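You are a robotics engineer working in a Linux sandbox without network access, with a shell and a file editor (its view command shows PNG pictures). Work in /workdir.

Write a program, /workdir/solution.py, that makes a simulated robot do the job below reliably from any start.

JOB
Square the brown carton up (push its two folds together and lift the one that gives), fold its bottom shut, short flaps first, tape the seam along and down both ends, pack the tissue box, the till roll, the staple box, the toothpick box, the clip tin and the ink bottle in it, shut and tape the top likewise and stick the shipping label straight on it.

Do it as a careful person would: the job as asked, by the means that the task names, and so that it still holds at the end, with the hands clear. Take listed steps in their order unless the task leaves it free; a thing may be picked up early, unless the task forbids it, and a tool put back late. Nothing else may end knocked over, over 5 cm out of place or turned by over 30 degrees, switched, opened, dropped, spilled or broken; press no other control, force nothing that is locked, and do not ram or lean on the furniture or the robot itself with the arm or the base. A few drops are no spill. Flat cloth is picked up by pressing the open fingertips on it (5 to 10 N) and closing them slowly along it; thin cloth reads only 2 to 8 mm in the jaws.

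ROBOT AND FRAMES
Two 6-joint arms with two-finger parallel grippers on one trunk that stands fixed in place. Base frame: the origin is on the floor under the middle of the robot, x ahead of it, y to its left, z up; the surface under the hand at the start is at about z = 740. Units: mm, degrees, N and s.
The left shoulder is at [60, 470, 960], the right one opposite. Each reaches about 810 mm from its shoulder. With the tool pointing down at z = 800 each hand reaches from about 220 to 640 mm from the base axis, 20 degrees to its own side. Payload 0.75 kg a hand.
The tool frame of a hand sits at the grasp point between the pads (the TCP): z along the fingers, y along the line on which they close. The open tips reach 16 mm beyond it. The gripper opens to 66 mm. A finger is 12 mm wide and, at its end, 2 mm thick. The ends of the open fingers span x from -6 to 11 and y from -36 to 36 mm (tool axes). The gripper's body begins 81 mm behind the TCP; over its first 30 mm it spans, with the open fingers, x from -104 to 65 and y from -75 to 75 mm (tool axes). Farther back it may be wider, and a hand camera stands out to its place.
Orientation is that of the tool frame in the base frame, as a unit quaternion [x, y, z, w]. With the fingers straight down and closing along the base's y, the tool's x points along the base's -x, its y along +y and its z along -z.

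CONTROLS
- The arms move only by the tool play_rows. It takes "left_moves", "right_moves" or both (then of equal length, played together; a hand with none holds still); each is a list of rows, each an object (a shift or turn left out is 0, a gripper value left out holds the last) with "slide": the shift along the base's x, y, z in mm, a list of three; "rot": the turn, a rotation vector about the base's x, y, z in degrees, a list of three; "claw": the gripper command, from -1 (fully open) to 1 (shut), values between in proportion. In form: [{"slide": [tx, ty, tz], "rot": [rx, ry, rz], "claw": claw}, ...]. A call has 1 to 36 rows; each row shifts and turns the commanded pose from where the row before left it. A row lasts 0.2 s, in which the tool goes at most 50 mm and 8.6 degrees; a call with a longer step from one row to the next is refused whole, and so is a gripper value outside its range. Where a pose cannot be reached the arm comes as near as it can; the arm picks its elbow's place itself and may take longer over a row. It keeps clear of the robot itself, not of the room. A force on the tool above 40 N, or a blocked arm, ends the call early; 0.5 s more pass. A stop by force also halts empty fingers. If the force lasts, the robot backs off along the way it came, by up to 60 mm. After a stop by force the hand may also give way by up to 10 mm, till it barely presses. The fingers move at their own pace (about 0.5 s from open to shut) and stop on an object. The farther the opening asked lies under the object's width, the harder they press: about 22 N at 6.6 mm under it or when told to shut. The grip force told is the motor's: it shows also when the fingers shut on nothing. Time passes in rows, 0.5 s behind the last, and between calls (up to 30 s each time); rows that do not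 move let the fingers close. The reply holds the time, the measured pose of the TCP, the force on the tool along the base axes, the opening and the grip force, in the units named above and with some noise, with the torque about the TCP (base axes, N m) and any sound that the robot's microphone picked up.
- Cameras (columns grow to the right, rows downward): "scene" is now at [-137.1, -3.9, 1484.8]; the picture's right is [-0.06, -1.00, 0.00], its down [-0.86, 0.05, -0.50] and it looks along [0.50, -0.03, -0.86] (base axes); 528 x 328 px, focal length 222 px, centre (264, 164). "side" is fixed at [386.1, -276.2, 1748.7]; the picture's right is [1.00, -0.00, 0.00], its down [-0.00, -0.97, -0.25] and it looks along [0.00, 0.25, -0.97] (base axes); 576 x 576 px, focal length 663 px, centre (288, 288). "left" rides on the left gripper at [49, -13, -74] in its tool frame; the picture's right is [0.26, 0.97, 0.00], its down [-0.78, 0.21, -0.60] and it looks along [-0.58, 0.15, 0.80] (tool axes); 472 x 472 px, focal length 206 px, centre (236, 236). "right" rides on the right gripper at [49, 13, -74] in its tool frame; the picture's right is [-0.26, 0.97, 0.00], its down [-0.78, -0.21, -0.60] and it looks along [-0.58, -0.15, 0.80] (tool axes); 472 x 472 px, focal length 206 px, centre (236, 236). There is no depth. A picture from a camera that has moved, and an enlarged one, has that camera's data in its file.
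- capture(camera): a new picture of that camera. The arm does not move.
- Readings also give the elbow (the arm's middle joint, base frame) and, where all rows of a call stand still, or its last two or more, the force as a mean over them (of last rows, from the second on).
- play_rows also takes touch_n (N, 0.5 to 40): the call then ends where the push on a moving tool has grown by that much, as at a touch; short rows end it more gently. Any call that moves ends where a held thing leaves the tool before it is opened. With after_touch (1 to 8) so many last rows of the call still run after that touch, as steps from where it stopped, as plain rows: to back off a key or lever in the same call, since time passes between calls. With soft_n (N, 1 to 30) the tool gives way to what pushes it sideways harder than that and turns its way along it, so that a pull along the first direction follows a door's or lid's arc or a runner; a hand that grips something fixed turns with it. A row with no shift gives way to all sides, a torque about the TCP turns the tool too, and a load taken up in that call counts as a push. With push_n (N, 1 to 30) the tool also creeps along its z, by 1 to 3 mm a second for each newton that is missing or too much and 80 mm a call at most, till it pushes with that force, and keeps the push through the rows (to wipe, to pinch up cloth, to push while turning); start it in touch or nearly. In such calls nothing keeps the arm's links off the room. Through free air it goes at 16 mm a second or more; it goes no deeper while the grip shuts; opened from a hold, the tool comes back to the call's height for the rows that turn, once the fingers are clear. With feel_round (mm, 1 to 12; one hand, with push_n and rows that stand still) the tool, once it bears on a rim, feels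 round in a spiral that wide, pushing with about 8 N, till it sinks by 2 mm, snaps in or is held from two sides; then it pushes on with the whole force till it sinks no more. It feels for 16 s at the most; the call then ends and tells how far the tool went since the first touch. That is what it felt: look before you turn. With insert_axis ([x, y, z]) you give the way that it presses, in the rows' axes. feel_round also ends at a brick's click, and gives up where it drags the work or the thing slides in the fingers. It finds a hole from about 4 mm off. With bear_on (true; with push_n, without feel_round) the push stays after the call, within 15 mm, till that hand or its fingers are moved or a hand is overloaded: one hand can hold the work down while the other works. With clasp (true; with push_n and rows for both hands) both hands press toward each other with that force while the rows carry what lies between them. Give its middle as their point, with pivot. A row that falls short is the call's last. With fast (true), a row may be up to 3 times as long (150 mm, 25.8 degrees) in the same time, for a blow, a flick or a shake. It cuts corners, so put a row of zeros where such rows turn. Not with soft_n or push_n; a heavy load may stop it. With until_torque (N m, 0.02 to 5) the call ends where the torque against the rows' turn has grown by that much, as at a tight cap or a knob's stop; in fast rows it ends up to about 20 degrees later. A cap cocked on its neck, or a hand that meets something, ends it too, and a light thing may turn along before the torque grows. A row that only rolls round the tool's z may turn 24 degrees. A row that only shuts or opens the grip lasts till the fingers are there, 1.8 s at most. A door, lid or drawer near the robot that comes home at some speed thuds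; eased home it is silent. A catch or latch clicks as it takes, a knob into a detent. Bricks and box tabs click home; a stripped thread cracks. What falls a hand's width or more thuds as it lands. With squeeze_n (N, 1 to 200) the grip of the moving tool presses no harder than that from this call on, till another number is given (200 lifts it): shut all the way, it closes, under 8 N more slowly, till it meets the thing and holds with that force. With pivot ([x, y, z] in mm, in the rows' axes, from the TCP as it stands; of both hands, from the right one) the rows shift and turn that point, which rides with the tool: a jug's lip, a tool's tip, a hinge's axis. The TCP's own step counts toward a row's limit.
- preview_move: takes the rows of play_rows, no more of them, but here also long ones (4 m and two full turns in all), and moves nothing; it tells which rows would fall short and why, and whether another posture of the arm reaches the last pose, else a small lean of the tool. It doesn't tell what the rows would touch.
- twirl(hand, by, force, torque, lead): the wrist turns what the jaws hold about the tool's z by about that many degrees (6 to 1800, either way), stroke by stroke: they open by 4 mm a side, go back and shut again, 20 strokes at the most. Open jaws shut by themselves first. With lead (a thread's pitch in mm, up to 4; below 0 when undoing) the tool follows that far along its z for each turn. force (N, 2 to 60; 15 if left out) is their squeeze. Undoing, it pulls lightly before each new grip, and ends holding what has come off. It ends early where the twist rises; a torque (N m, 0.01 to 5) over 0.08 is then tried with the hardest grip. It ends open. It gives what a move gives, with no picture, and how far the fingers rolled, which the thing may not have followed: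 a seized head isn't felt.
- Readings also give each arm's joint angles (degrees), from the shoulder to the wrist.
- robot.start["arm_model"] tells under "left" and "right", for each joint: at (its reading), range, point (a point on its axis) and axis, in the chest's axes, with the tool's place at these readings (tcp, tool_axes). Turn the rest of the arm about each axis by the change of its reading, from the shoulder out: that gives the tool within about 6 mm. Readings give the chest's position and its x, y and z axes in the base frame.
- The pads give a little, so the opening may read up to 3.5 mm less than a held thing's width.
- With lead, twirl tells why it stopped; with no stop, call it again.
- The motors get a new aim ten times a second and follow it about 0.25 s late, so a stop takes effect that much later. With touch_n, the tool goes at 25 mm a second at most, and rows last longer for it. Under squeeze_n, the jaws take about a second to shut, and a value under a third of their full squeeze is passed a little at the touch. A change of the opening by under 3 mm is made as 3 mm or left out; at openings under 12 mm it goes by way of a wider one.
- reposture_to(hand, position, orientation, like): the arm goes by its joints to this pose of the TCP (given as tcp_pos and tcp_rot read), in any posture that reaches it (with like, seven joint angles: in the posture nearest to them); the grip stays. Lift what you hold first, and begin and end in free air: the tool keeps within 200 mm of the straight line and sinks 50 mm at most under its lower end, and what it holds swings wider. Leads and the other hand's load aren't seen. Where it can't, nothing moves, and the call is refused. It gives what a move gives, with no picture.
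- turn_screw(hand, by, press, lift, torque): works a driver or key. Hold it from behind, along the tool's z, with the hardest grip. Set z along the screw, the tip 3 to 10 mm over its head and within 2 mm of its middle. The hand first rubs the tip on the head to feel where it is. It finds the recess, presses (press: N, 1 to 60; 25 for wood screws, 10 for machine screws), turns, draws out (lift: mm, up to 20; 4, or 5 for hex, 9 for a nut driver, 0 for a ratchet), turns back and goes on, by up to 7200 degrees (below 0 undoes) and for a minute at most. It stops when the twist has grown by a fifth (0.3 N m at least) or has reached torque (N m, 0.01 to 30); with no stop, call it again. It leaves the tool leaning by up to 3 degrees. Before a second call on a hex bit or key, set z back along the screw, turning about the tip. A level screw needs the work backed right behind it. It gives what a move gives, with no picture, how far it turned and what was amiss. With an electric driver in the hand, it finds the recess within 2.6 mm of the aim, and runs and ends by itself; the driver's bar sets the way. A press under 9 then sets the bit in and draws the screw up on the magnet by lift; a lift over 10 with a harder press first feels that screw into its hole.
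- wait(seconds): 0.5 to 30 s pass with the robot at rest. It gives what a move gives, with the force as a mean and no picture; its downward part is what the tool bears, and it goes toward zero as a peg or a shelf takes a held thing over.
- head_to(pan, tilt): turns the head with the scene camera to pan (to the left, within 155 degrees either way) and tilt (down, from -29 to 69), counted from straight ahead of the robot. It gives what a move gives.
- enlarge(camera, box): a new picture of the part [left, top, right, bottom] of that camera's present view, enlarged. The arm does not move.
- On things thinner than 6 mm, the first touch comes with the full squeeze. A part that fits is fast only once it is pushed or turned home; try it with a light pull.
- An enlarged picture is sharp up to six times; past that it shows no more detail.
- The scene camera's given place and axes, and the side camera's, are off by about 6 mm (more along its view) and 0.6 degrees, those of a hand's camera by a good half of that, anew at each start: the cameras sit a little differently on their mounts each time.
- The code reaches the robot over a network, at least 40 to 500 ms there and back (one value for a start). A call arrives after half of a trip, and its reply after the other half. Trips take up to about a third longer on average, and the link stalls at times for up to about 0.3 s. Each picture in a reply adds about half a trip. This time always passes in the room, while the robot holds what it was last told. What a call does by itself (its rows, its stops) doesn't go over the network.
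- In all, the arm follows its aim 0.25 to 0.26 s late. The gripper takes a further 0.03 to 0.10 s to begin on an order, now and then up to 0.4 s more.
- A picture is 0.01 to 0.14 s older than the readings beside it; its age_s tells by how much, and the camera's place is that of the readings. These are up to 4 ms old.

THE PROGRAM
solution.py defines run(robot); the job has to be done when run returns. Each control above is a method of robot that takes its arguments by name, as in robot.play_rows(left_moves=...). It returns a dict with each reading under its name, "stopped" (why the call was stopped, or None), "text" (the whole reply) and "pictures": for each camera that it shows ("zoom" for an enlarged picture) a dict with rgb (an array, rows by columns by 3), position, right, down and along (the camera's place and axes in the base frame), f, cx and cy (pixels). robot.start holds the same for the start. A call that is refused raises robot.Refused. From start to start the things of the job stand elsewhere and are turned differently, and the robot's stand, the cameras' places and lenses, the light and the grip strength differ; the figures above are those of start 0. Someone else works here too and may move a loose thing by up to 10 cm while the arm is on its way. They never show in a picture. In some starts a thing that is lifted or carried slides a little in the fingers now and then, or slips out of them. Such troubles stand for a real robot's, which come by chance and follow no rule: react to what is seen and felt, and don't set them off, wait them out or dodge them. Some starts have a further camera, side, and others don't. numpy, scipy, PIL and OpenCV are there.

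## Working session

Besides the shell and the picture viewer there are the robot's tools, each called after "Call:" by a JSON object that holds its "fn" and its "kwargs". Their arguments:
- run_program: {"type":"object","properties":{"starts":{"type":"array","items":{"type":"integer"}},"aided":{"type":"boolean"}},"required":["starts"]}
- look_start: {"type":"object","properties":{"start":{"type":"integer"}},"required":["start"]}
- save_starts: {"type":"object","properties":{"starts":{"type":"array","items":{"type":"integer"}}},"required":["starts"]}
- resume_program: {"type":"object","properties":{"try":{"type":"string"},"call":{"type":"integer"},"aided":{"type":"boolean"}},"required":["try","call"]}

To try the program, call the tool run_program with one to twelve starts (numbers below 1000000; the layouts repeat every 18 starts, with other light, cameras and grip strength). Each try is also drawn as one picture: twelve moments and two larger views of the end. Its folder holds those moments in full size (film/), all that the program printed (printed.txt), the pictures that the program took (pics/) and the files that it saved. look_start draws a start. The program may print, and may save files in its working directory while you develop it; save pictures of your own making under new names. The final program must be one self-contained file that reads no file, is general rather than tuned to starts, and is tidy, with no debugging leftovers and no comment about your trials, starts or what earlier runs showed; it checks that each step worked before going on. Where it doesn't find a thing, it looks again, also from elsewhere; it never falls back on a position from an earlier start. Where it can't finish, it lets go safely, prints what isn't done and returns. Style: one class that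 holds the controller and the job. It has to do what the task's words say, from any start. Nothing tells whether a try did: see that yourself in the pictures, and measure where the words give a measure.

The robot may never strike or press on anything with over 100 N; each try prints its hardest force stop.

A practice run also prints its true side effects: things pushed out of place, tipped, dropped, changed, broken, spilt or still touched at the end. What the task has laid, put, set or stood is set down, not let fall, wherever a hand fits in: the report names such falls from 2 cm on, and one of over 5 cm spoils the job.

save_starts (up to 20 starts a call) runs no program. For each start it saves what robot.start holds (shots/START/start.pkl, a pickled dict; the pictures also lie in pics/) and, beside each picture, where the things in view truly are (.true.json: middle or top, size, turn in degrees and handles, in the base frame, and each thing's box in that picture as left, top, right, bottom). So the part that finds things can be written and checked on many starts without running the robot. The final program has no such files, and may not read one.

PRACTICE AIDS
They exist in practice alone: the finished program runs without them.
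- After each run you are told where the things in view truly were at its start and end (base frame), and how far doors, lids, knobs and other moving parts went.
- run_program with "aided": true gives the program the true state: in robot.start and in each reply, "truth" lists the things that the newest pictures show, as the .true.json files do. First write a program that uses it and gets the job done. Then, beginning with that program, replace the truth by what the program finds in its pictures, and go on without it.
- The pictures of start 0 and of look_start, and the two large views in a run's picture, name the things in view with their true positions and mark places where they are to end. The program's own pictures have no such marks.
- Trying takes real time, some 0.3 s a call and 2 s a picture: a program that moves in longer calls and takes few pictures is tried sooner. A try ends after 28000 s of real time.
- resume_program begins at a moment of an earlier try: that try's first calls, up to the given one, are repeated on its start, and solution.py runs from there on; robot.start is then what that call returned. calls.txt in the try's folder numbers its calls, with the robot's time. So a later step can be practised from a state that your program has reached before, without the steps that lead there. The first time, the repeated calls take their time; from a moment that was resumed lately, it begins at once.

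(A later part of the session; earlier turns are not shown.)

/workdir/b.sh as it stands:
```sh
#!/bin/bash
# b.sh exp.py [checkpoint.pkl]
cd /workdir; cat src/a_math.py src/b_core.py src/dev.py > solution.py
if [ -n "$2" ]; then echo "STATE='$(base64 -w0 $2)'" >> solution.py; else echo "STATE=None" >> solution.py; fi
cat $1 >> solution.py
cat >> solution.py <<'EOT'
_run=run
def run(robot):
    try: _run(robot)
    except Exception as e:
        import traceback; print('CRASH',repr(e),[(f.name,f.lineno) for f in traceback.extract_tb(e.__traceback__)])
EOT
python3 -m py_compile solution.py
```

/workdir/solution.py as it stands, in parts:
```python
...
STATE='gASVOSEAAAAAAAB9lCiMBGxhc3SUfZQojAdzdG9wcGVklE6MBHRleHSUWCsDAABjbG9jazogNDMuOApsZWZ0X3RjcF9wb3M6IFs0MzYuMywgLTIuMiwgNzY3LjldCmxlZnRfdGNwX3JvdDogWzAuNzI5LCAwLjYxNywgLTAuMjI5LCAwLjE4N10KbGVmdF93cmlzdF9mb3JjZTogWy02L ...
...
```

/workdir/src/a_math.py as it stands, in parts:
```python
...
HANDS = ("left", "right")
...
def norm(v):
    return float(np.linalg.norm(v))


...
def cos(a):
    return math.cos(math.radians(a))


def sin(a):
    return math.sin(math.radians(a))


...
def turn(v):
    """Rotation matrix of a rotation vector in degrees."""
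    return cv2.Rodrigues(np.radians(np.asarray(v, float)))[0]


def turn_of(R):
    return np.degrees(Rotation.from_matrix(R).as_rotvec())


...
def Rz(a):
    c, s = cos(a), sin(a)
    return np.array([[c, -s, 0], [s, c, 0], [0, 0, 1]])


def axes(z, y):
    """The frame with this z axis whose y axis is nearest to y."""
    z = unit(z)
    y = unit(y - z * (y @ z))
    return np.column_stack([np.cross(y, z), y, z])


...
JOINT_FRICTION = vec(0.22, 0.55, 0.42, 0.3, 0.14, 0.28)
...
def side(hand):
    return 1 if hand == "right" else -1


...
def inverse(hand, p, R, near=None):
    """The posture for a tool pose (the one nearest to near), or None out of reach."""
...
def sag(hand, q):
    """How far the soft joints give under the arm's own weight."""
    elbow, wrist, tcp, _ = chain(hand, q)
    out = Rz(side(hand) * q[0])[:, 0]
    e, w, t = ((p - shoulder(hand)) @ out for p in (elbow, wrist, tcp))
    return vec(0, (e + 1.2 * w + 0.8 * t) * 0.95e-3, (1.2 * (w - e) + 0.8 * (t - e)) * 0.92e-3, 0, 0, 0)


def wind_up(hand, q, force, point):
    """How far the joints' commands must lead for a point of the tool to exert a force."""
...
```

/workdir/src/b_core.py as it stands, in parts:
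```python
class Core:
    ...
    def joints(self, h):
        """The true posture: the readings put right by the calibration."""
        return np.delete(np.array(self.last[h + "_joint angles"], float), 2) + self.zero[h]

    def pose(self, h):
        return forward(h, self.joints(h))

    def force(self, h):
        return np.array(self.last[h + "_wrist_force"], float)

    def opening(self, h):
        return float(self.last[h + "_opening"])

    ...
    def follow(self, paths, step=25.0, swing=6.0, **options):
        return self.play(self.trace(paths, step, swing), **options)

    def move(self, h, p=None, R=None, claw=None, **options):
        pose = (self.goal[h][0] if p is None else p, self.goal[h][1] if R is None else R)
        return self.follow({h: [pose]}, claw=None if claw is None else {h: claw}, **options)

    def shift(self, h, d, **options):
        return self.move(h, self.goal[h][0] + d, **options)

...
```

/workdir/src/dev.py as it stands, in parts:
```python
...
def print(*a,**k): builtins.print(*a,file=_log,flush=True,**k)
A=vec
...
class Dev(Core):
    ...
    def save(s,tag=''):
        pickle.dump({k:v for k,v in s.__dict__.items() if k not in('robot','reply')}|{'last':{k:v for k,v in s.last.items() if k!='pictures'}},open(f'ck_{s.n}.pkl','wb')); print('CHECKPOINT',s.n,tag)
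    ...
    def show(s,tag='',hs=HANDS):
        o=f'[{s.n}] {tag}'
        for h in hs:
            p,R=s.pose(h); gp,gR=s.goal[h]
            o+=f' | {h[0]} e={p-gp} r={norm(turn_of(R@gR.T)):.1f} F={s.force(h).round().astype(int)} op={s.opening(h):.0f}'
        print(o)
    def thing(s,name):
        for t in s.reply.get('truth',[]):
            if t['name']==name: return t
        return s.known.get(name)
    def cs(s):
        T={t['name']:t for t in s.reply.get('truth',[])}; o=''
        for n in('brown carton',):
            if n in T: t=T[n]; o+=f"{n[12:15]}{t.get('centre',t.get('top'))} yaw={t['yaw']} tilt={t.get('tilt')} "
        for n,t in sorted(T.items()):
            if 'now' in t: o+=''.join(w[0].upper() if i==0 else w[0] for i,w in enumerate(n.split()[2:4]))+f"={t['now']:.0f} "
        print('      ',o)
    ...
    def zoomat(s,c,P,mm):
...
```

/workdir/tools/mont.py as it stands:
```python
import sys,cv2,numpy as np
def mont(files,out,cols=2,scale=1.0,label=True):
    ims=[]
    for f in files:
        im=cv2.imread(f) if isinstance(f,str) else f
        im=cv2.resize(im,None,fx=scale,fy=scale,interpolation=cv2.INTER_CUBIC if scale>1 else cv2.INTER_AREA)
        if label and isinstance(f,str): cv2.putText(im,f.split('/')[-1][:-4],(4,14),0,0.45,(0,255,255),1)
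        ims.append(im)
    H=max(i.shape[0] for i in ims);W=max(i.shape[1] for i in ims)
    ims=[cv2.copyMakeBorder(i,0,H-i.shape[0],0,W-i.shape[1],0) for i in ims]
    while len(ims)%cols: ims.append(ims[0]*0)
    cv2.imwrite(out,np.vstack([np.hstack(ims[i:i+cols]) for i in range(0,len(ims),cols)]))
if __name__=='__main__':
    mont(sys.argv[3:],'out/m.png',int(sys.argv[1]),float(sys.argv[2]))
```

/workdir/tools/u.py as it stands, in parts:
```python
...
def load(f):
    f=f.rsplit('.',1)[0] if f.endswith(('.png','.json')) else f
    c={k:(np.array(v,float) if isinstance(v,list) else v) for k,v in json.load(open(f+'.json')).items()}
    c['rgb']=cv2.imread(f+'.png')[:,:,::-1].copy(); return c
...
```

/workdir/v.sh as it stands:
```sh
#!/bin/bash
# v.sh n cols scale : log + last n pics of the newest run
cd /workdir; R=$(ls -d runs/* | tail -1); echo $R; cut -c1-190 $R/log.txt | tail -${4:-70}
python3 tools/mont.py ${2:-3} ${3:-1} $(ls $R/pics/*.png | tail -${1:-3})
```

View /workdir/out/m.png

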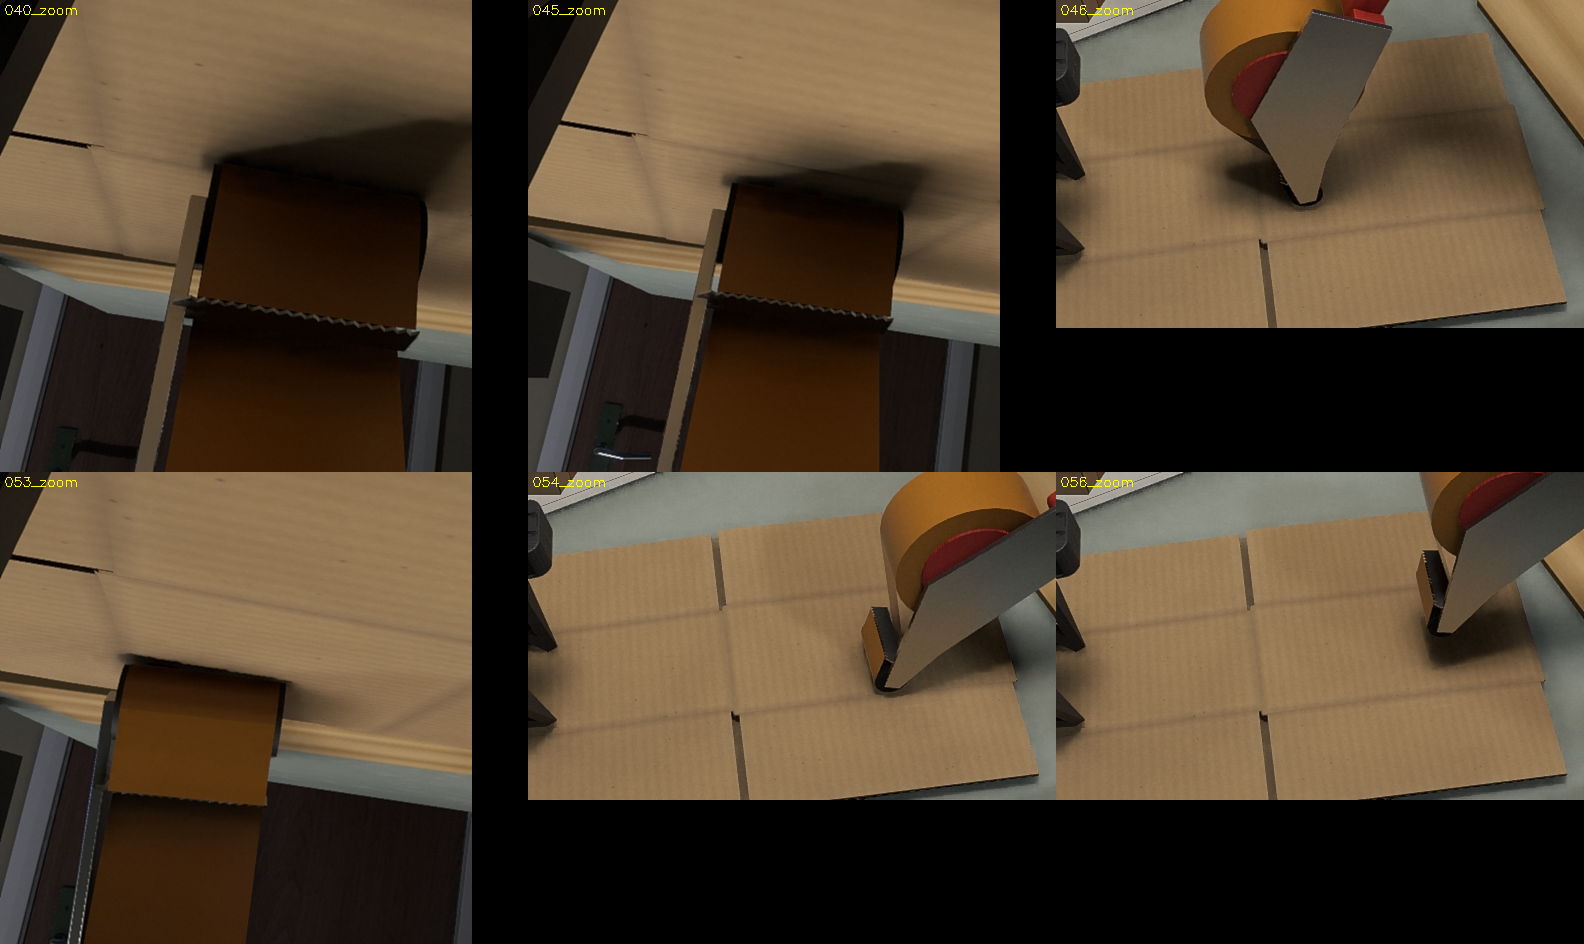

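```bash
cd /workdir
cat > e.py <<'EOF'
def run(robot):
    b=Dev(robot,STATE)
    tip=lambda R,p:(p-R[:,2]*16,R)
    t=b.thing('brown carton inside'); O=A(*t['top'][:2],918); C=Rz(t['yaw']); u,v=C[:,0],C[:,1]
    W=lambda a,c,z: O+C@A(a,c,z)
    def near(h,R): return min((R,R@Rz(180)),key=lambda R:norm(turn_of(R@b.goal[h][1].T)))
    RL=near('left',axes(-Z*cos(35)+u*sin(35),v)); RR=near('right',axes(-Z*cos(30)-u*sin(30),v))
    arcl=lambda s,c,r,a,off=7:W(c,s*(80-r*sin(a)+off*cos(a)),3.5+r*cos(a)+off*sin(a))
    b.follow({h:[(b.goal[h][0]+Z*50+u*30*side(h),b.goal[h][1])] for h in HANDS})
    L=lambda a:tip(RL,arcl(-1,-5,58,a)); Rr=lambda a:tip(RR,arcl(1,5,58,a))
    b.follow({'left':[(b.goal['left'][0]+Z*20,RL)],'right':[(b.goal['right'][0]+Z*20,RR)]})
    b.follow({'left':[(L(-15)[0]+Z*45,RL),L(-15)],'right':[(Rr(-15)[0]+Z*45,RR),Rr(-15)]}); b.zoomat('scene',O,170); b.save()
    for a in(10,25,45,70,92):
        b.follow({'left':[L(a)],'right':[Rr(a)]},step=6); b.show(a)
        if a in(25,70,92): b.zoomat('scene',O,170)
        b.cs()
    b.save()
    b.follow({'left':[L(50),L(10)],'right':[Rr(50),Rr(10)]},step=10); b.zoomat('scene',O,170); b.cs(); b.save()
EOF
./b.sh e.py runs/029_start0/ck_88.pkl
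```

```text
(no output)
```

Call:
{"fn": "resume_program", "kwargs": {"try": "029_start0", "call": 88, "aided": true}}

```text
start 0: the program ran to its end; ended at 147 s after 14 calls; force stops 1, the hardest at 40 N; side effects: tc carton back bottom is still touched; tc carton front bottom is still touched; picture: runs/035_start0/film.png
truly, at the start (base frame, mm): brown carton middle [420.0, -77.0, 742.0], turned -102.0 degrees; tissue box middle [375.0, 215.0, 768.0], turned 78.0 degrees; brown carton inside top [376.0, -68.0, 823.0], turned -102.0 degrees; till roll middle [528.0, 184.0, 776.0], turned -12.0 degrees; staple box middle [355.0, 120.0, 761.0], turned 78.0 degrees; toothpick box middle [508.0, 88.0, 763.0], turned 78.0 degrees; clip tin middle [432.0, 104.0, 762.0], turned -12.0 degrees; ink bottle middle [451.0, 199.0, 779.0], turned -12.0 degrees; shipping label middle [474.0, 312.0, 823.0], turned -12.0 degrees; goods board middle [458.0, 233.0, 744.0], turned -12.0 degrees; label feeder middle [479.0, 337.0, 785.0], turned -12.0 degrees; brown carton left bottom flap middle [340.0, -34.0, 748.0], turned to 0.0 degrees (shut 90.0, open 0.0); brown carton front bottom flap middle [331.0, -58.0, 742.0], turned to 0.0 degrees (shut 90.0, open 0.0); brown carton back bottom flap middle [297.0, -214.0, 751.0], turned to 0.0 degrees (shut 90.0, open 0.0); brown carton left wall middle [425.0, -52.0, 748.0], turned to 2.0 degrees (shut 90.0, open 0.0); brown carton back wall middle [386.0, -233.0, 751.0], turned to 178.0 degrees (shut 90.0, open 0.0)
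truly, at the end (base frame, mm): brown carton middle [318.0, -134.0, 872.0], turned -92.0 degrees; tissue box middle [375.0, 215.0, 768.0], turned 78.0 degrees; brown carton inside top [399.0, -137.0, 916.0], turned -92.0 degrees; till roll middle [528.0, 184.0, 776.0], turned -12.0 degrees; staple box middle [355.0, 120.0, 761.0], turned 78.0 degrees; toothpick box middle [508.0, 88.0, 763.0], turned 78.0 degrees; clip tin middle [432.0, 104.0, 762.0], turned -12.0 degrees; ink bottle middle [451.0, 199.0, 779.0], turned -12.0 degrees; shipping label middle [474.0, 312.0, 823.0], turned -12.0 degrees; brown carton back bottom flap middle [478.0, -139.0, 963.0], turned to 4.8 degrees (shut 90.0, open 0.0); brown carton front bottom flap middle [321.0, -134.0, 963.0], turned to 4.9 degrees (shut 90.0, open 0.0); brown carton back wall middle [481.0, -139.0, 872.0], turned to 90.1 degrees (shut 90.0, open 0.0); brown carton right bottom flap middle [397.0, -208.0, 939.0], turned to 60.0 degrees (shut 90.0, open 0.0); brown carton left bottom flap middle [402.0, -66.0, 937.0], turned to 62.1 degrees (shut 90.0, open 0.0); brown carton right wall middle [396.0, -243.0, 872.0], turned to 89.9 degrees (shut 90.0, open 0.0); brown carton left wall middle [403.0, -30.0, 871.0], turned to 89.9 degrees (shut 90.0, open 0.0)
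truly, parts that move: brown carton left bottom flap turns from 90 (shut) to 0 (open) degrees: 0 at the start, 0 to 62.2 on the way, 62.1 at the end; brown carton front bottom flap turns from 90 (shut) to 0 (open) degrees: 0 at the start, -1.5 to 5.1 on the way, 4.9 at the end; brown carton back bottom flap turns from 90 (shut) to 0 (open) degrees: 0 at the start, -1.5 to 5.2 on the way, 4.8 at the end; brown carton left wall turns from 90 (shut) to 0 (open) degrees: 2 at the start, 2 to 92.1 on the way, 89.9 at the end; brown carton back wall turns from 90 (shut) to 0 (open) degrees: 178 at the start, 87.9 to 178 on the way, 90.1 at the end; brown carton right bottom flap turns from 90 (shut) to 0 (open) degrees: 60 at the start, 60 to 60.3 on the way, 60 at the end; brown carton right wall turns from 90 (shut) to 0 (open) degrees: 92.1 at the start, 89.9 to 92.1 on the way, 89.9 at the end
```

```bash
cd /workdir && ./v.sh 5 3 1
```

```text
runs/035_start0
CHECKPOINT 92 
[93] 10 | l e=[-18.8  -8.    3.8] r=1.5 F=[-12  16  -2] op=0 | r e=[ 9.8 -7.8  1.4] r=1.7 F=[17  6  2] op=0
       [318.0, -142.0, 871.0] yaw=-85.0 tilt=90 Bb=5 Bw=90 Fb=5 Lb=62 Lw=90 Rb=60 Rw=90 
[94] 25 | l e=[-36.6 -14.9   6.6] r=3.2 F=[-16  17   1] op=0 | r e=[ 18.8 -15.6   5.1] r=3.5 F=[20  5  2] op=0
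       [312.0, -145.0, 871.0] yaw=-87.0 tilt=90 Bb=5 Bw=90 Fb=5 Lb=62 Lw=90 Rb=60 Rw=90 
[96] 45 | l e=[-57.2 -24.   16.2] r=5.2 F=[-20  19   7] op=0 | r e=[ 32.4 -26.   15. ] r=5.9 F=[23  2  8] op=0
       [309.0, -152.0, 871.0] yaw=-89.0 tilt=90 Bb=5 Bw=90 Fb=5 Lb=62 Lw=90 Rb=60 Rw=90 
[97] 70 | l e=[-75.5 -32.4  38.5] r=7.3 F=[-23  17  19] op=0 | r e=[ 46.2 -30.9  36.6] r=9.1 F=[29  0 20] op=0
       [307.0, -155.0, 873.0] yaw=-90.0 tilt=90 Bb=5 Bw=90 Fb=5 Lb=62 Lw=90 Rb=60 Rw=90 
   STOP stopped in row 4 (right hand): the force on the tool passed its limit at 40 N (the readings are from after the stop); the commanded pose is now the measured one
[99] 92 | l e=[0. 0. 0.] r=0.0 F=[-3  6 -2] op=0 | r e=[0. 0. 0.] r=0.0 F=[-6 -5 -1] op=0
       [307.0, -157.0, 871.0] yaw=-91.0 tilt=90 Bb=5 Bw=90 Fb=4 Lb=62 Lw=90 Rb=60 Rw=90 
CHECKPOINT 100 
       [318.0, -134.0, 872.0] yaw=-92.0 tilt=90 Bb=5 Bw=90 Fb=5 Lb=62 Lw=90 Rb=60 Rw=90 
CHECKPOINT 102 
```

View /workdir/out/m.png

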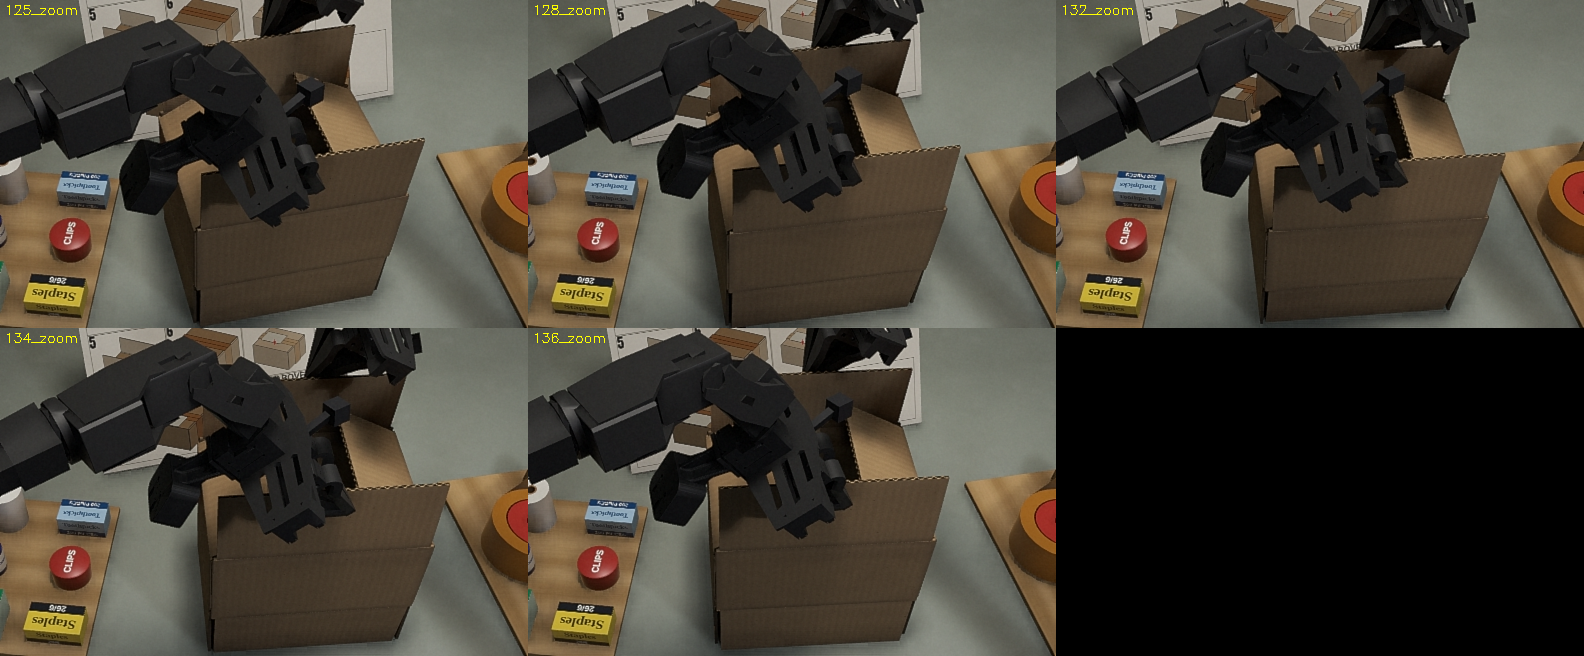

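```bash
cd /workdir
cat > e.py <<'EOF'
def run(robot):
    b=Dev(robot,STATE)
    tip=lambda R,p:(p-R[:,2]*16,R)
    def frame():
        t=b.thing('brown carton inside'); return A(*t['top'][:2],918),Rz(t['yaw'])
    O,C=frame(); u,v=C[:,0],C[:,1]
    W=lambda a,c,z: O+C@A(a,c,z)
    up=lambda pose,d:(pose[0]+d,pose[1])
    def near(h,R): return min((R,R@Rz(180)),key=lambda R:norm(turn_of(R@b.goal[h][1].T)))
    arc=lambda s,c,r,a,off=5:W(s*(105-r*sin(a)+off*cos(a)),c,r*cos(a)+off*sin(a))
    arcl=lambda s,c,r,a,off=6:W(c,s*(80-r*sin(a)+off*cos(a)),3.5+r*cos(a)+off*sin(a))
    RL=near('left',axes(-Z*cos(40)+u*sin(40),v)); RR=near('right',axes(-Z,u)); print(b.posture, RR[:,0],RL[:,0])
    L=lambda a:tip(RL,arc(-1,-10,42,a)); Rr=lambda a:tip(RR,arc(1,15,71,a)-u*34)
    b.follow({h:[up(b.goal[h],Z*50+u*30*side(h))] for h in HANDS})
    b.follow({'left':[up(L(50),Z*30)],'right':[up(Rr(50),Z*60+u*30)]},claw={'right':-1})
    b.follow({'left':[L(a) for a in(50,70,90,105,105,105)],'right':[Rr(a) for a in(50,55,60,75,90,110)]},step=8); b.show(); b.zoomat('scene',O,170); b.cs()
    RL2=near('left',axes(-Z*cos(45)+Rz(-35)@X*sin(45),Rz(55)@X))
    L2=lambda a:tip(RL2,arcl(-1,-10,55,a))
    b.follow({'left':[L(90),up(L(90),Z*30-u*60),up(L2(-30),Z*50-u*60),L2(-30),L2(-10)]}); b.show(); b.zoomat('scene',O,170); b.cs(); b.save()
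    for a in(15,35,55):
        b.follow({'left':[L2(a)]},step=6); b.show(a); b.cs()
    b.zoomat('scene',O,170); b.cs(); b.save()
    b.shift('right',Z*130); b.zoomat('scene',O,170); b.cs(); b.save()
    O,C=frame(); u,v=C[:,0],C[:,1]
    RR2=near('right',axes(-Z*cos(20)-u*sin(20),u))
    R2=lambda a:tip(RR2,arcl(1,10,55,a))
    b.follow({'right':[up(R2(-20),Z*55),R2(-20)]},claw={'right':1})
    for a in(15,40,65,92):
        b.follow({'right':[R2(a)],'left':[L2(max(a,55))]},step=6); b.show(a); b.cs()
    b.zoomat('scene',O,170); b.save()
    b.follow({'right':[R2(65),R2(35),up(R2(20),Z*50)],'left':[L2(65),L2(35),up(L2(10),-v*30)]},step=10); b.zoomat('scene',O,170); b.cs(); b.save()
EOF
./b.sh e.py runs/029_start0/ck_88.pkl
```

```text
(no output)
```

Call:
{"fn": "resume_program", "kwargs": {"try": "029_start0", "call": 88, "aided": true}}

```text
start 0: the program ran to its end; ended at 136 s after 4 calls; force stops 0; side effects: tc carton left bottom is still touched; tc carton right bottom is still touched; picture: runs/036_start0/film.png
truly, at the start (base frame, mm): brown carton middle [420.0, -77.0, 742.0], turned -102.0 degrees; tissue box middle [375.0, 215.0, 768.0], turned 78.0 degrees; brown carton inside top [376.0, -68.0, 823.0], turned -102.0 degrees; till roll middle [528.0, 184.0, 776.0], turned -12.0 degrees; staple box middle [355.0, 120.0, 761.0], turned 78.0 degrees; toothpick box middle [508.0, 88.0, 763.0], turned 78.0 degrees; clip tin middle [432.0, 104.0, 762.0], turned -12.0 degrees; ink bottle middle [451.0, 199.0, 779.0], turned -12.0 degrees; shipping label middle [474.0, 312.0, 823.0], turned -12.0 degrees; goods board middle [458.0, 233.0, 744.0], turned -12.0 degrees; label feeder middle [479.0, 337.0, 785.0], turned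 -12.0 degrees; brown carton left bottom flap middle [340.0, -34.0, 748.0], turned to 0.0 degrees (shut 90.0, open 0.0); brown carton front bottom flap middle [331.0, -58.0, 742.0], turned to 0.0 degrees (shut 90.0, open 0.0); brown carton back bottom flap middle [297.0, -214.0, 751.0], turned to 0.0 degrees (shut 90.0, open 0.0); brown carton left wall middle [425.0, -52.0, 748.0], turned to 2.0 degrees (shut 90.0, open 0.0); brown carton back wall middle [386.0, -233.0, 751.0], turned to 178.0 degrees (shut 90.0, open 0.0)
truly, at the end (base frame, mm): brown carton middle [325.0, -143.0, 871.0], turned -83.0 degrees; tissue box middle [375.0, 215.0, 768.0], turned 78.0 degrees; brown carton inside top [406.0, -134.0, 916.0], turned -83.0 degrees; till roll middle [528.0, 184.0, 776.0], turned -12.0 degrees; staple box middle [355.0, 120.0, 761.0], turned 78.0 degrees; toothpick box middle [508.0, 88.0, 763.0], turned 78.0 degrees; clip tin middle [432.0, 104.0, 762.0], turned -12.0 degrees; ink bottle middle [451.0, 199.0, 779.0], turned -12.0 degrees; shipping label middle [474.0, 312.0, 823.0], turned -12.0 degrees; brown carton left bottom flap middle [399.0, -64.0, 911.0], turned to 99.9 degrees (shut 90.0, open 0.0); brown carton left wall middle [393.0, -25.0, 871.0], turned to 92.0 degrees (shut 90.0, open 0.0); brown carton right bottom flap middle [412.0, -197.0, 911.0], turned to 100.0 degrees (shut 90.0, open 0.0); brown carton back bottom flap middle [488.0, -118.0, 963.0], turned to -1.5 degrees (shut 90.0, open 0.0); brown carton back wall middle [486.0, -118.0, 871.0], turned to 88.0 degrees (shut 90.0, open 0.0); brown carton front bottom flap middle [324.0, -143.0, 963.0], turned to -1.5 degrees (shut 90.0, open 0.0); brown carton right wall middle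 [418.0, -237.0, 871.0], turned to 92.0 degrees (shut 90.0, open 0.0)
truly, parts that move: brown carton left bottom flap turns from 90 (shut) to 0 (open) degrees: 0 at the start, 0 to 99.9 on the way, 99.9 at the end; brown carton front bottom flap turns from 90 (shut) to 0 (open) degrees: 0 at the start, -1.5 to 0 on the way, -1.5 at the end; brown carton back bottom flap turns from 90 (shut) to 0 (open) degrees: 0 at the start, -1.5 to 0 on the way, -1.5 at the end; brown carton left wall turns from 90 (shut) to 0 (open) degrees: 2 at the start, 2 to 92.1 on the way, 92 at the end; brown carton back wall turns from 90 (shut) to 0 (open) degrees: 178 at the start, 87.9 to 178 on the way, 88 at the end; brown carton right bottom flap turns from 90 (shut) to 0 (open) degrees: 60 at the start, 60 to 100 on the way, 100 at the end; brown carton right wall turns from 90 (shut) to 0 (open) degrees: 92.1 at the start, 92 to 92.1 on the way, 92 at the end
```

```bash
cd /workdir && ./v.sh 6 3 1
```

```text
runs/036_start0
{'left': array([54.8, 40.1, 49.5,  7.6, 66.6, 71.9]), 'right': array([26.9, 14.7, 91. , 26. , 72.3,  0.7])} [-1.  -0.1  0. ] [ 0.1 -0.8  0.6]
[91]  | l e=[ 1.1 -2.1  1.5] r=0.9 F=[ 1 -1  4] op=0 | r e=[2.5 0.7 6.9] r=1.2 F=[0 2 6] op=66
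       [325.0, -143.0, 871.0] yaw=-83.0 tilt=90 Bb=-2 Bw=88 Fb=-2 Lb=100 Lw=92 Rb=100 Rw=92 
CRASH Trouble('the left arm does not reach [332. -32. 993.] [ 61.7  17.8  88.9  -0.8  31.  180.3]') [('run', 371), ('run', 356), ('follow', 242), ('trace', 236)]
```

View /workdir/out/m.png

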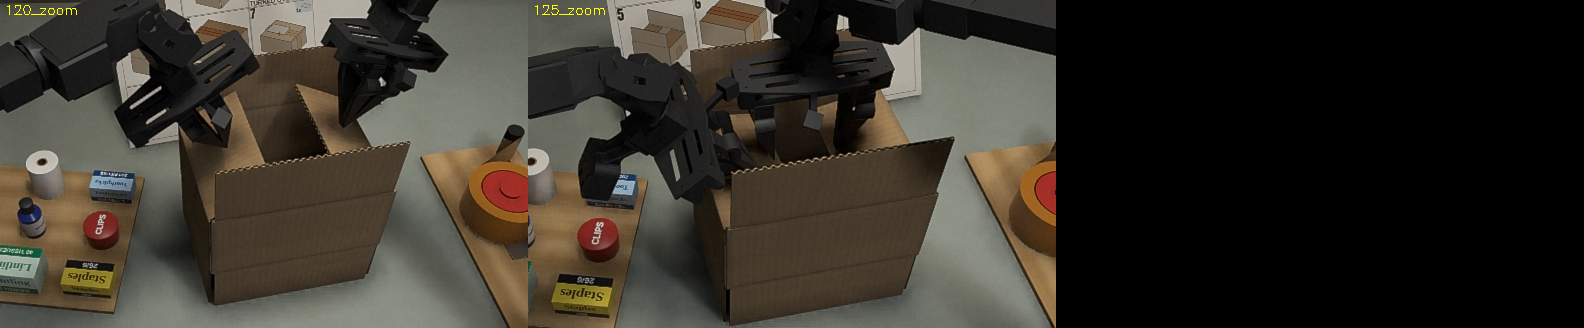

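```bash
cd /workdir && sed -i "s/RL=near('left',axes(-Z\*cos(40)+u\*sin(40),v))/RL=axes(-Z*cos(40)+u*sin(40),v)/; s/RL2=near('left',axes(-Z\*cos(45)+Rz(-35)@X\*sin(45),Rz(55)@X))/RL2=axes(-Z*cos(45)+Rz(-35)@X*sin(45),Rz(55)@X)/" e.py && ./b.sh e.py runs/029_start0/ck_88.pkl
```

```text
(no output)
```

Call:
{"fn": "resume_program", "kwargs": {"try": "029_start0", "call": 88, "aided": true}}

```text
start 0: the program ran to its end; ended at 150 s after 12 calls; force stops 0; side effects: tc carton front bottom is still touched; picture: runs/037_start0/film.png
truly, at the start (base frame, mm): brown carton middle [420.0, -77.0, 742.0], turned -102.0 degrees; tissue box middle [375.0, 215.0, 768.0], turned 78.0 degrees; brown carton inside top [376.0, -68.0, 823.0], turned -102.0 degrees; till roll middle [528.0, 184.0, 776.0], turned -12.0 degrees; staple box middle [355.0, 120.0, 761.0], turned 78.0 degrees; toothpick box middle [508.0, 88.0, 763.0], turned 78.0 degrees; clip tin middle [432.0, 104.0, 762.0], turned -12.0 degrees; ink bottle middle [451.0, 199.0, 779.0], turned -12.0 degrees; shipping label middle [474.0, 312.0, 823.0], turned -12.0 degrees; goods board middle [458.0, 233.0, 744.0], turned -12.0 degrees; label feeder middle [479.0, 337.0, 785.0], turned -12.0 degrees; brown carton left bottom flap middle [340.0, -34.0, 748.0], turned to 0.0 degrees (shut 90.0, open 0.0); brown carton front bottom flap middle [331.0, -58.0, 742.0], turned to 0.0 degrees (shut 90.0, open 0.0); brown carton back bottom flap middle [297.0, -214.0, 751.0], turned to 0.0 degrees (shut 90.0, open 0.0); brown carton left wall middle [425.0, -52.0, 748.0], turned to 2.0 degrees (shut 90.0, open 0.0); brown carton back wall middle [386.0, -233.0, 751.0], turned to 178.0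 degrees (shut 90.0, open 0.0)
truly, at the end (base frame, mm): brown carton middle [358.0, -148.0, 871.0], turned -79.0 degrees; tissue box middle [375.0, 215.0, 768.0], turned 78.0 degrees; brown carton inside top [439.0, -133.0, 916.0], turned -79.0 degrees; till roll middle [528.0, 184.0, 776.0], turned -12.0 degrees; staple box middle [355.0, 120.0, 761.0], turned 78.0 degrees; toothpick box middle [508.0, 88.0, 763.0], turned 78.0 degrees; clip tin middle [432.0, 104.0, 762.0], turned -12.0 degrees; ink bottle middle [451.0, 199.0, 779.0], turned -12.0 degrees; shipping label middle [474.0, 312.0, 823.0], turned -12.0 degrees; brown carton front bottom flap middle [360.0, -148.0, 963.0], turned to 1.9 degrees (shut 90.0, open 0.0); brown carton left bottom flap middle [425.0, -61.0, 937.0], turned to 62.1 degrees (shut 90.0, open 0.0); brown carton back bottom flap middle [519.0, -113.0, 963.0], turned to -1.4 degrees (shut 90.0, open 0.0); brown carton right bottom flap middle [451.0, -201.0, 939.0], turned to 60.0 degrees (shut 90.0, open 0.0); brown carton left wall middle [418.0, -26.0, 871.0], turned to 91.4 degrees (shut 90.0, open 0.0); brown carton right wall middle [459.0, -236.0, 871.0], turned to 91.4 degrees (shut 90.0, open 0.0); brown carton front top flap middle [358.0, -149.0, 780.0], turned to -0.3 degrees (shut 90.0, open 0.0)
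truly, parts that move: brown carton left bottom flap turns from 90 (shut) to 0 (open) degrees: 0 at the start, 0 to 102.1 on the way, 62.1 at the end; brown carton front bottom flap turns from 90 (shut) to 0 (open) degrees: 0 at the start, -1.5 to 9.3 on the way, 1.9 at the end; brown carton back bottom flap turns from 90 (shut) to 0 (open) degrees: 0 at the start, -1.5 to 0 on the way, -1.4 at the end; brown carton left wall turns from 90 (shut) to 0 (open) degrees: 2 at the start, 2 to 92.3 on the way, 91.4 at the end; brown carton back wall turns from 90 (shut) to 0 (open) degrees: 178 at the start, 87.7 to 178 on the way, 87.7 at the end; brown carton right bottom flap turns from 90 (shut) to 0 (open) degrees: 60 at the start, 60 to 101.2 on the way, 60 at the end; brown carton right wall turns from 90 (shut) to 0 (open) degrees: 92.1 at the start, 91.4 to 92.3 on the way, 91.4 at the end; brown carton front top flap turns from 90 (shut) to 0 (open) degrees: -0.3 at the start, -0.3 to -0.3 on the way, -0.3 at the end
```

```bash
cd /workdir && ./v.sh 6 3 1
```

```text
runs/037_start0
{'left': array([54.8, 40.1, 49.5,  7.6, 66.6, 71.9]), 'right': array([26.9, 14.7, 91. , 26. , 72.3,  0.7])} [-1.  -0.1  0. ] [-0.1  0.8 -0.6]
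[91]  | l e=[ 0.7 -3.4  5.8] r=1.0 F=[ 1 -2  6] op=0 | r e=[ 2.4 -0.   5.6] r=1.0 F=[0 2 4] op=66
       [326.0, -146.0, 871.0] yaw=-83.0 tilt=90 Bb=-2 Bw=88 Fb=-2 Lb=102 Lw=92 Rb=101 Rw=92 
[93]  | l e=[-2.  -2.   0.1] r=0.7 F=[-4 15 -2] op=0 | r e=[ 2.9 -1.2  5.1] r=0.9 F=[-1 -1  5] op=66
       [326.0, -161.0, 871.0] yaw=-75.0 tilt=90 Bb=-2 Bw=88 Fb=-1 Lb=102 Lw=92 Rb=101 Rw=92 
CHECKPOINT 94 
[95] 15 | l e=[-11.4  -6.3   0.4] r=1.2 F=[-5 11 -2] op=0 | r e=[ 3.1 -1.   5.1] r=1.0 F=[-1 -1  5] op=66
       [326.0, -161.0, 871.0] yaw=-75.0 tilt=90 Bb=-2 Bw=88 Fb=2 Lb=102 Lw=92 Rb=101 Rw=92 
[96] 35 | l e=[-23.5 -11.2   2.8] r=2.2 F=[-9 13  0] op=0 | r e=[ 3.6 -0.5  5.1] r=1.2 F=[ 0 -1  4] op=66
       [327.0, -161.0, 871.0] yaw=-75.0 tilt=90 Bb=-2 Bw=88 Fb=7 Lb=102 Lw=92 Rb=101 Rw=92 
[97] 55 | l e=[-32.9 -16.3  12.1] r=3.1 F=[-5  3  4] op=0 | r e=[ 5.3 -1.8  5.1] r=1.4 F=[-1  0  4] op=65
       [330.0, -162.0, 871.0] yaw=-75.0 tilt=90 Bb=-2 Bw=88 Fb=9 Lb=102 Lw=92 Rb=101 Rw=92 
       [330.0, -162.0, 871.0] yaw=-75.0 tilt=90 Bb=-2 Bw=88 Fb=9 Lb=102 Lw=92 Rb=101 Rw=92 
CHECKPOINT 98 
       [358.0, -148.0, 871.0] yaw=-79.0 tilt=90 Bb=-1 Fb=2 Ft=-0 Lb=62 Lw=91 Rb=60 Rw=91 
CHECKPOINT 100 
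CRASH Trouble('the right arm does not reach [ 503. -130. 1042.] None') [('run', 371), ('run', 364), ('follow', 242), ('trace', 236)]
```

View /workdir/out/m.png

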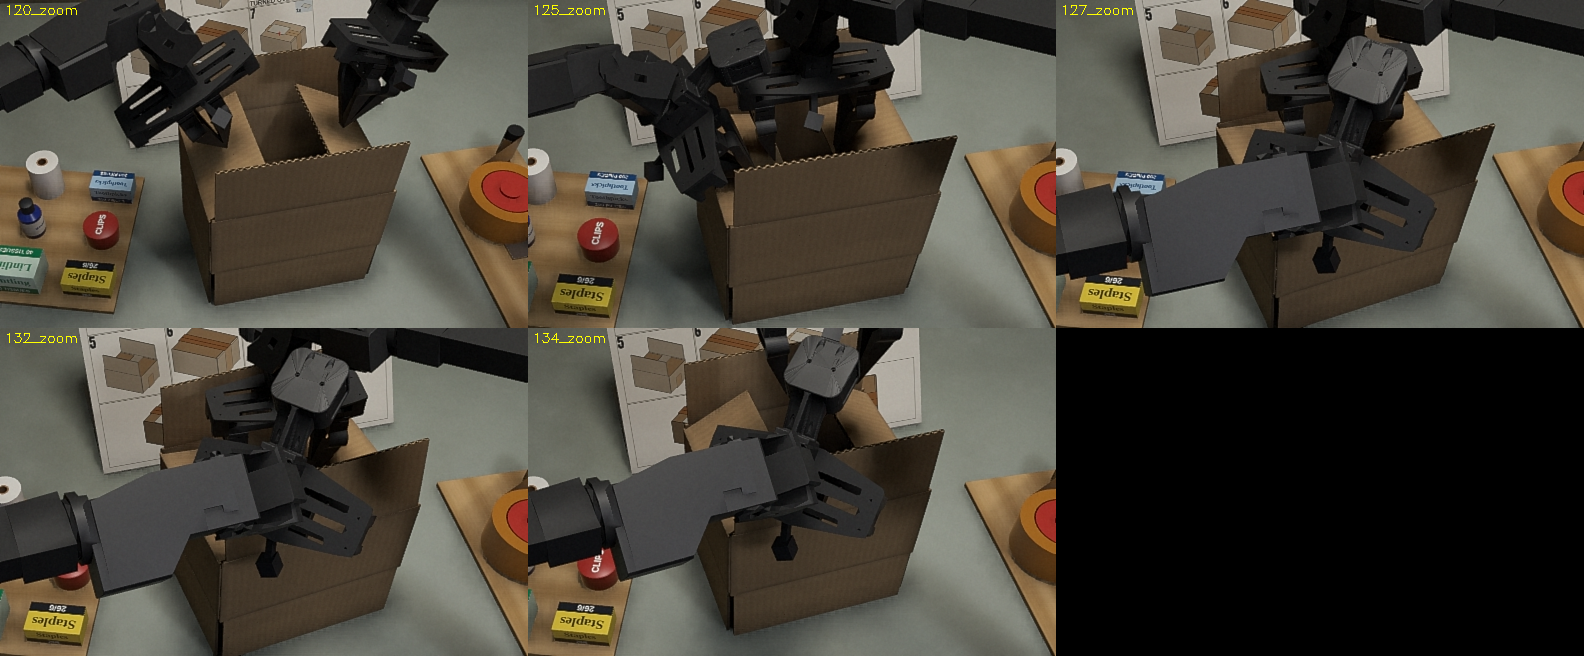

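```bash
cd /workdir && cat >> src/dev.py <<'EOF'
    def felt(s,h):
        "force exerted at s.point[h], from joint deflection"
        q=s.joints(h); cmd=inverse(h,*s.aim[h],q-s.zero[h])
        d=cmd+s.zero[h]+sag(h,q)-q-wind_up(h,q,*s.load[h])
        J=np.column_stack([wind_up(h,q,e,s.point[h]) for e in np.eye(3)])
        return np.linalg.lstsq(J/JOINT_FRICTION[:,None],d/JOINT_FRICTION,rcond=None)[0]
    def show(s,tag='',hs=HANDS):
        o=f'[{s.n}] {tag}'
        for h in hs:
            p,R=s.pose(h); gp,gR=s.goal[h]
            try: f=s.felt(h).round().astype(int)
            except Exception: f=None
            o+=f' | {h[0]} e={(p+R@s.point[h]-gp-gR@s.point[h]).round().astype(int)} r={norm(turn_of(R@gR.T)):.1f} f={f} F={s.force(h).round().astype(int)} op={s.opening(h):.0f}'
        print(o)
tip=lambda R,p:(p-R[:,2]*16,R)
up=lambda pose,d:(pose[0]+d,pose[1])
def lean(head,tilt,y):
    return axes(-Z*cos(tilt)+Rz(head)@X*sin(tilt),y)
EOF
cat > e.py <<'EOF'
def run(robot):
    b=Dev(robot,STATE)
    def frame():
        t=b.thing('brown carton inside'); return A(*t['top'][:2],918),Rz(t['yaw'])
    O,C=frame(); u,v=C[:,0],C[:,1]
    W=lambda a,c,z: O+C@A(a,c,z)
    arcl=lambda s,c,r,a,off=6:W(c,s*(80-r*sin(a)+off*cos(a)),3.5+r*cos(a)+off*sin(a))
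    RL2=b.goal['left'][1]
    L2=lambda a:tip(RL2,arcl(-1,-10,60,a))
    p,R=b.goal['right']; b.move('right',*tip(turn(-u*15)@R,p+R[:,2]*16)); b.show()
    for a in(5,15,30,45,60):
        b.push['left']=8*(v*cos(a)-Z*sin(a)); b.push['right']=-8*v*cos(a)
        b.follow({'left':[L2(a)],'right':[b.goal['right']]},step=6); b.show(a); b.cs()
    b.zoomat('scene',O,170); b.cs(); b.save()
    for a in(75,90):
        b.push['left']=8*(v*cos(a)-Z*sin(a)); b.push['right']=-8*v*cos(a)
        b.follow({'left':[L2(a)],'right':[b.goal['right']]},step=6); b.show(a); b.cs()
    b.zoomat('scene',O,170); b.cs(); b.save()
    b.push['right']=Z*0; b.shift('right',Z*130); b.zoomat('scene',O,170); b.cs(); b.save()
    O,C=frame(); u,v=C[:,0],C[:,1]
    RR2=lean(90,35,b.goal['right'][1][:,1])
    RR2=lean(90,35,-X); print(b.posture, inverse('right',*tip(RR2,O),b.posture['right']))
    R2=lambda a:tip(RR2,arcl(1,10,60,a))
    b.follow({'right':[up(R2(-20),Z*55),R2(-20)]},claw={'right':1})
    for a in(5,15,30,45,60,75,90):
        b.push['right']=8*(-v*cos(a)-Z*sin(a)); b.push['left']=8*v*cos(a)-Z*8
        b.follow({'right':[R2(a)],'left':[b.goal['left']]},step=6); b.show(a); b.cs()
    b.zoomat('scene',O,170); b.cs(); b.save()
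    b.push={h:Z*0 for h in HANDS}
    b.follow({'right':[R2(65),R2(35),up(R2(20),Z*50)],'left':[L2(65),L2(35),up(L2(10),-v*30)]},step=10); b.zoomat('scene',O,170); b.cs(); b.save()
EOF
./b.sh e.py runs/037_start0/ck_94.pkl
```

```text
(no output)
```

Call:
{"fn": "resume_program", "kwargs": {"try": "037_start0", "call": 94, "aided": true}}

```text
start 0: the program ran to its end; ended at 154 s after 10 calls; force stops 0; side effects: tc carton left bottom is still touched; tc carton right bottom is still touched; tc carton front bottom is still touched; picture: runs/038_start0/film.png
truly, at the start (base frame, mm): brown carton middle [420.0, -77.0, 742.0], turned -102.0 degrees; tissue box middle [375.0, 215.0, 768.0], turned 78.0 degrees; brown carton inside top [376.0, -68.0, 823.0], turned -102.0 degrees; till roll middle [528.0, 184.0, 776.0], turned -12.0 degrees; staple box middle [355.0, 120.0, 761.0], turned 78.0 degrees; toothpick box middle [508.0, 88.0, 763.0], turned 78.0 degrees; clip tin middle [432.0, 104.0, 762.0], turned -12.0 degrees; ink bottle middle [451.0, 199.0, 779.0], turned -12.0 degrees; shipping label middle [474.0, 312.0, 823.0], turned -12.0 degrees; goods board middle [458.0, 233.0, 744.0], turned -12.0 degrees; label feeder middle [479.0, 337.0, 785.0], turned -12.0 degrees; brown carton left bottom flap middle [340.0, -34.0, 748.0], turned to 0.0 degrees (shut 90.0, open 0.0); brown carton front bottom flap middle [331.0, -58.0, 742.0], turned to 0.0 degrees (shut 90.0, open 0.0); brown carton back bottom flap middle [297.0, -214.0, 751.0], turned to 0.0 degrees (shut 90.0, open 0.0); brown carton left wall middle [425.0, -52.0, 748.0], turned to 2.0 degrees (shut 90.0, open 0.0); brown carton back wall middle [386.0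, -233.0, 751.0], turned to 178.0 degrees (shut 90.0, open 0.0)
truly, at the end (base frame, mm): brown carton middle [352.0, -154.0, 871.0], turned -76.0 degrees; tissue box middle [375.0, 215.0, 768.0], turned 78.0 degrees; brown carton inside top [431.0, -134.0, 916.0], turned -76.0 degrees; till roll middle [528.0, 184.0, 776.0], turned -12.0 degrees; staple box middle [355.0, 120.0, 761.0], turned 78.0 degrees; toothpick box middle [508.0, 88.0, 763.0], turned 78.0 degrees; clip tin middle [432.0, 104.0, 762.0], turned -12.0 degrees; ink bottle middle [451.0, 199.0, 779.0], turned -12.0 degrees; shipping label middle [474.0, 312.0, 823.0], turned -12.0 degrees; brown carton front bottom flap middle [353.0, -154.0, 963.0], turned to 1.9 degrees (shut 90.0, open 0.0); brown carton left bottom flap middle [415.0, -66.0, 908.0], turned to 104.4 degrees (shut 90.0, open 0.0); brown carton right bottom flap middle [446.0, -197.0, 911.0], turned to 100.6 degrees (shut 90.0, open 0.0); brown carton back bottom flap middle [510.0, -108.0, 963.0], turned to -1.4 degrees (shut 90.0, open 0.0); brown carton back wall middle [509.0, -108.0, 871.0], turned to 88.0 degrees (shut 90.0, open 0.0); brown carton left wall middle [404.0, -28.0, 871.0], turned to 92.0 degrees (shut 90.0, open 0.0); brown carton right wall middle [457.0, -235.0, 871.0], turned to 92.0 degrees (shut 90.0, open 0.0)
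truly, parts that move: brown carton left bottom flap turns from 90 (shut) to 0 (open) degrees: 0 at the start, 0 to 104.8 on the way, 104.4 at the end; brown carton front bottom flap turns from 90 (shut) to 0 (open) degrees: 0 at the start, -1.5 to 12 on the way, 1.9 at the end; brown carton back bottom flap turns from 90 (shut) to 0 (open) degrees: 0 at the start, -1.5 to 0 on the way, -1.4 at the end; brown carton left wall turns from 90 (shut) to 0 (open) degrees: 2 at the start, 2 to 92.3 on the way, 92 at the end; brown carton back wall turns from 90 (shut) to 0 (open) degrees: 178 at the start, 87.7 to 178 on the way, 88 at the end; brown carton right bottom flap turns from 90 (shut) to 0 (open) degrees: 60 at the start, 60 to 101.2 on the way, 100.6 at the end; brown carton right wall turns from 90 (shut) to 0 (open) degrees: 92.1 at the start, 91.6 to 92.3 on the way, 92 at the end
```

```bash
cd /workdir && ./v.sh 5 3 1
```

```text
runs/038_start0
[95]  | l e=[ 0 -1  1] r=0.7 f=[0 0 0] F=[-4 15 -2] op=0 | r e=[4 0 7] r=1.4 f=[-2 -2  2] F=[-9 -7  1] op=66
[96] 5 | l e=[22 11  2] r=2.5 f=[ 6 -2 -4] F=[-10  15   0] op=0 | r e=[-4  2  7] r=1.0 f=[-4  0 -5] F=[-1 -4  3] op=65
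       [336.0, -156.0, 876.0] yaw=-76.0 tilt=92 Bb=-1 Bw=88 Fb=11 Lb=104 Lw=92 Rb=101 Rw=92 
[97] 15 | l e=[17  9  2] r=2.6 f=[10 -7 -9] F=[-9 13  0] op=0 | r e=[-4  2  7] r=1.0 f=[-4  0 -5] F=[-1 -3  4] op=65
       [341.0, -156.0, 876.0] yaw=-76.0 tilt=92 Bb=-1 Bw=88 Fb=12 Lb=104 Lw=92 Rb=100 Rw=92 
[98] 30 | l e=[3 5 7] r=2.6 f=[ 18 -21 -20] F=[-9 13  0] op=0 | r e=[-4  3  7] r=1.1 f=[-2  0 -6] F=[-7 -8  1] op=66
       [342.0, -155.0, 876.0] yaw=-76.0 tilt=92 Bb=-1 Bw=88 Fb=12 Lb=104 Lw=92 Rb=101 Rw=92 
[99] 45 | l e=[-10   0   9] r=2.0 f=[ 24 -31 -26] F=[-4 -3  6] op=0 | r e=[-3  3  6] r=1.0 f=[-3 -1 -4] F=[7 4 5] op=66
       [344.0, -155.0, 875.0] yaw=-76.0 tilt=92 Bb=-1 Bw=88 Fb=10 Lb=105 Lw=92 Rb=101 Rw=92 
[100] 60 | l e=[-24  -5   7] r=1.5 f=[ 28 -39 -29] F=[-4  0  4] op=0 | r e=[-3  3  6] r=0.7 f=[-1  0 -3] F=[-3 -3  2] op=66
       [345.0, -155.0, 875.0] yaw=-76.0 tilt=92 Bb=-1 Bw=88 Fb=8 Lb=105 Lw=92 Rb=101 Rw=92 
       [345.0, -155.0, 875.0] yaw=-76.0 tilt=92 Bb=-1 Bw=88 Fb=8 Lb=105 Lw=92 Rb=101 Rw=92 
CHECKPOINT 101 
[102] 75 | l e=[-32  -9   3] r=1.2 f=[ 26 -38 -29] F=[-3  0  4] op=0 | r e=[-1  3  5] r=0.8 f=[-1 -1 -2] F=[-2  0  3] op=66
       [350.0, -154.0, 871.0] yaw=-76.0 tilt=90 Bb=-1 Bw=88 Fb=4 Lb=104 Lw=92 Rb=100 Rw=92 
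[103] 90 | l e=[-36 -10   5] r=1.3 f=[ 25 -39 -31] F=[-2 -1  7] op=0 | r e=[1 3 5] r=0.9 f=[-1 -1  0] F=[4 5 4] op=66
       [352.0, -154.0, 871.0] yaw=-76.0 tilt=90 Bb=-1 Bw=88 Fb=2 Lb=104 Lw=92 Rb=101 Rw=92 
       [352.0, -154.0, 871.0] yaw=-76.0 tilt=90 Bb=-1 Bw=88 Fb=2 Lb=104 Lw=92 Rb=101 Rw=92 
CHECKPOINT 104 
CRASH Trouble('the right arm does not reach [ 423. -132. 1044.] None') [('run', 388), ('run', 374), ('shift', 249), ('move', 246), ('follow', 242), ('trace', 236)]
```

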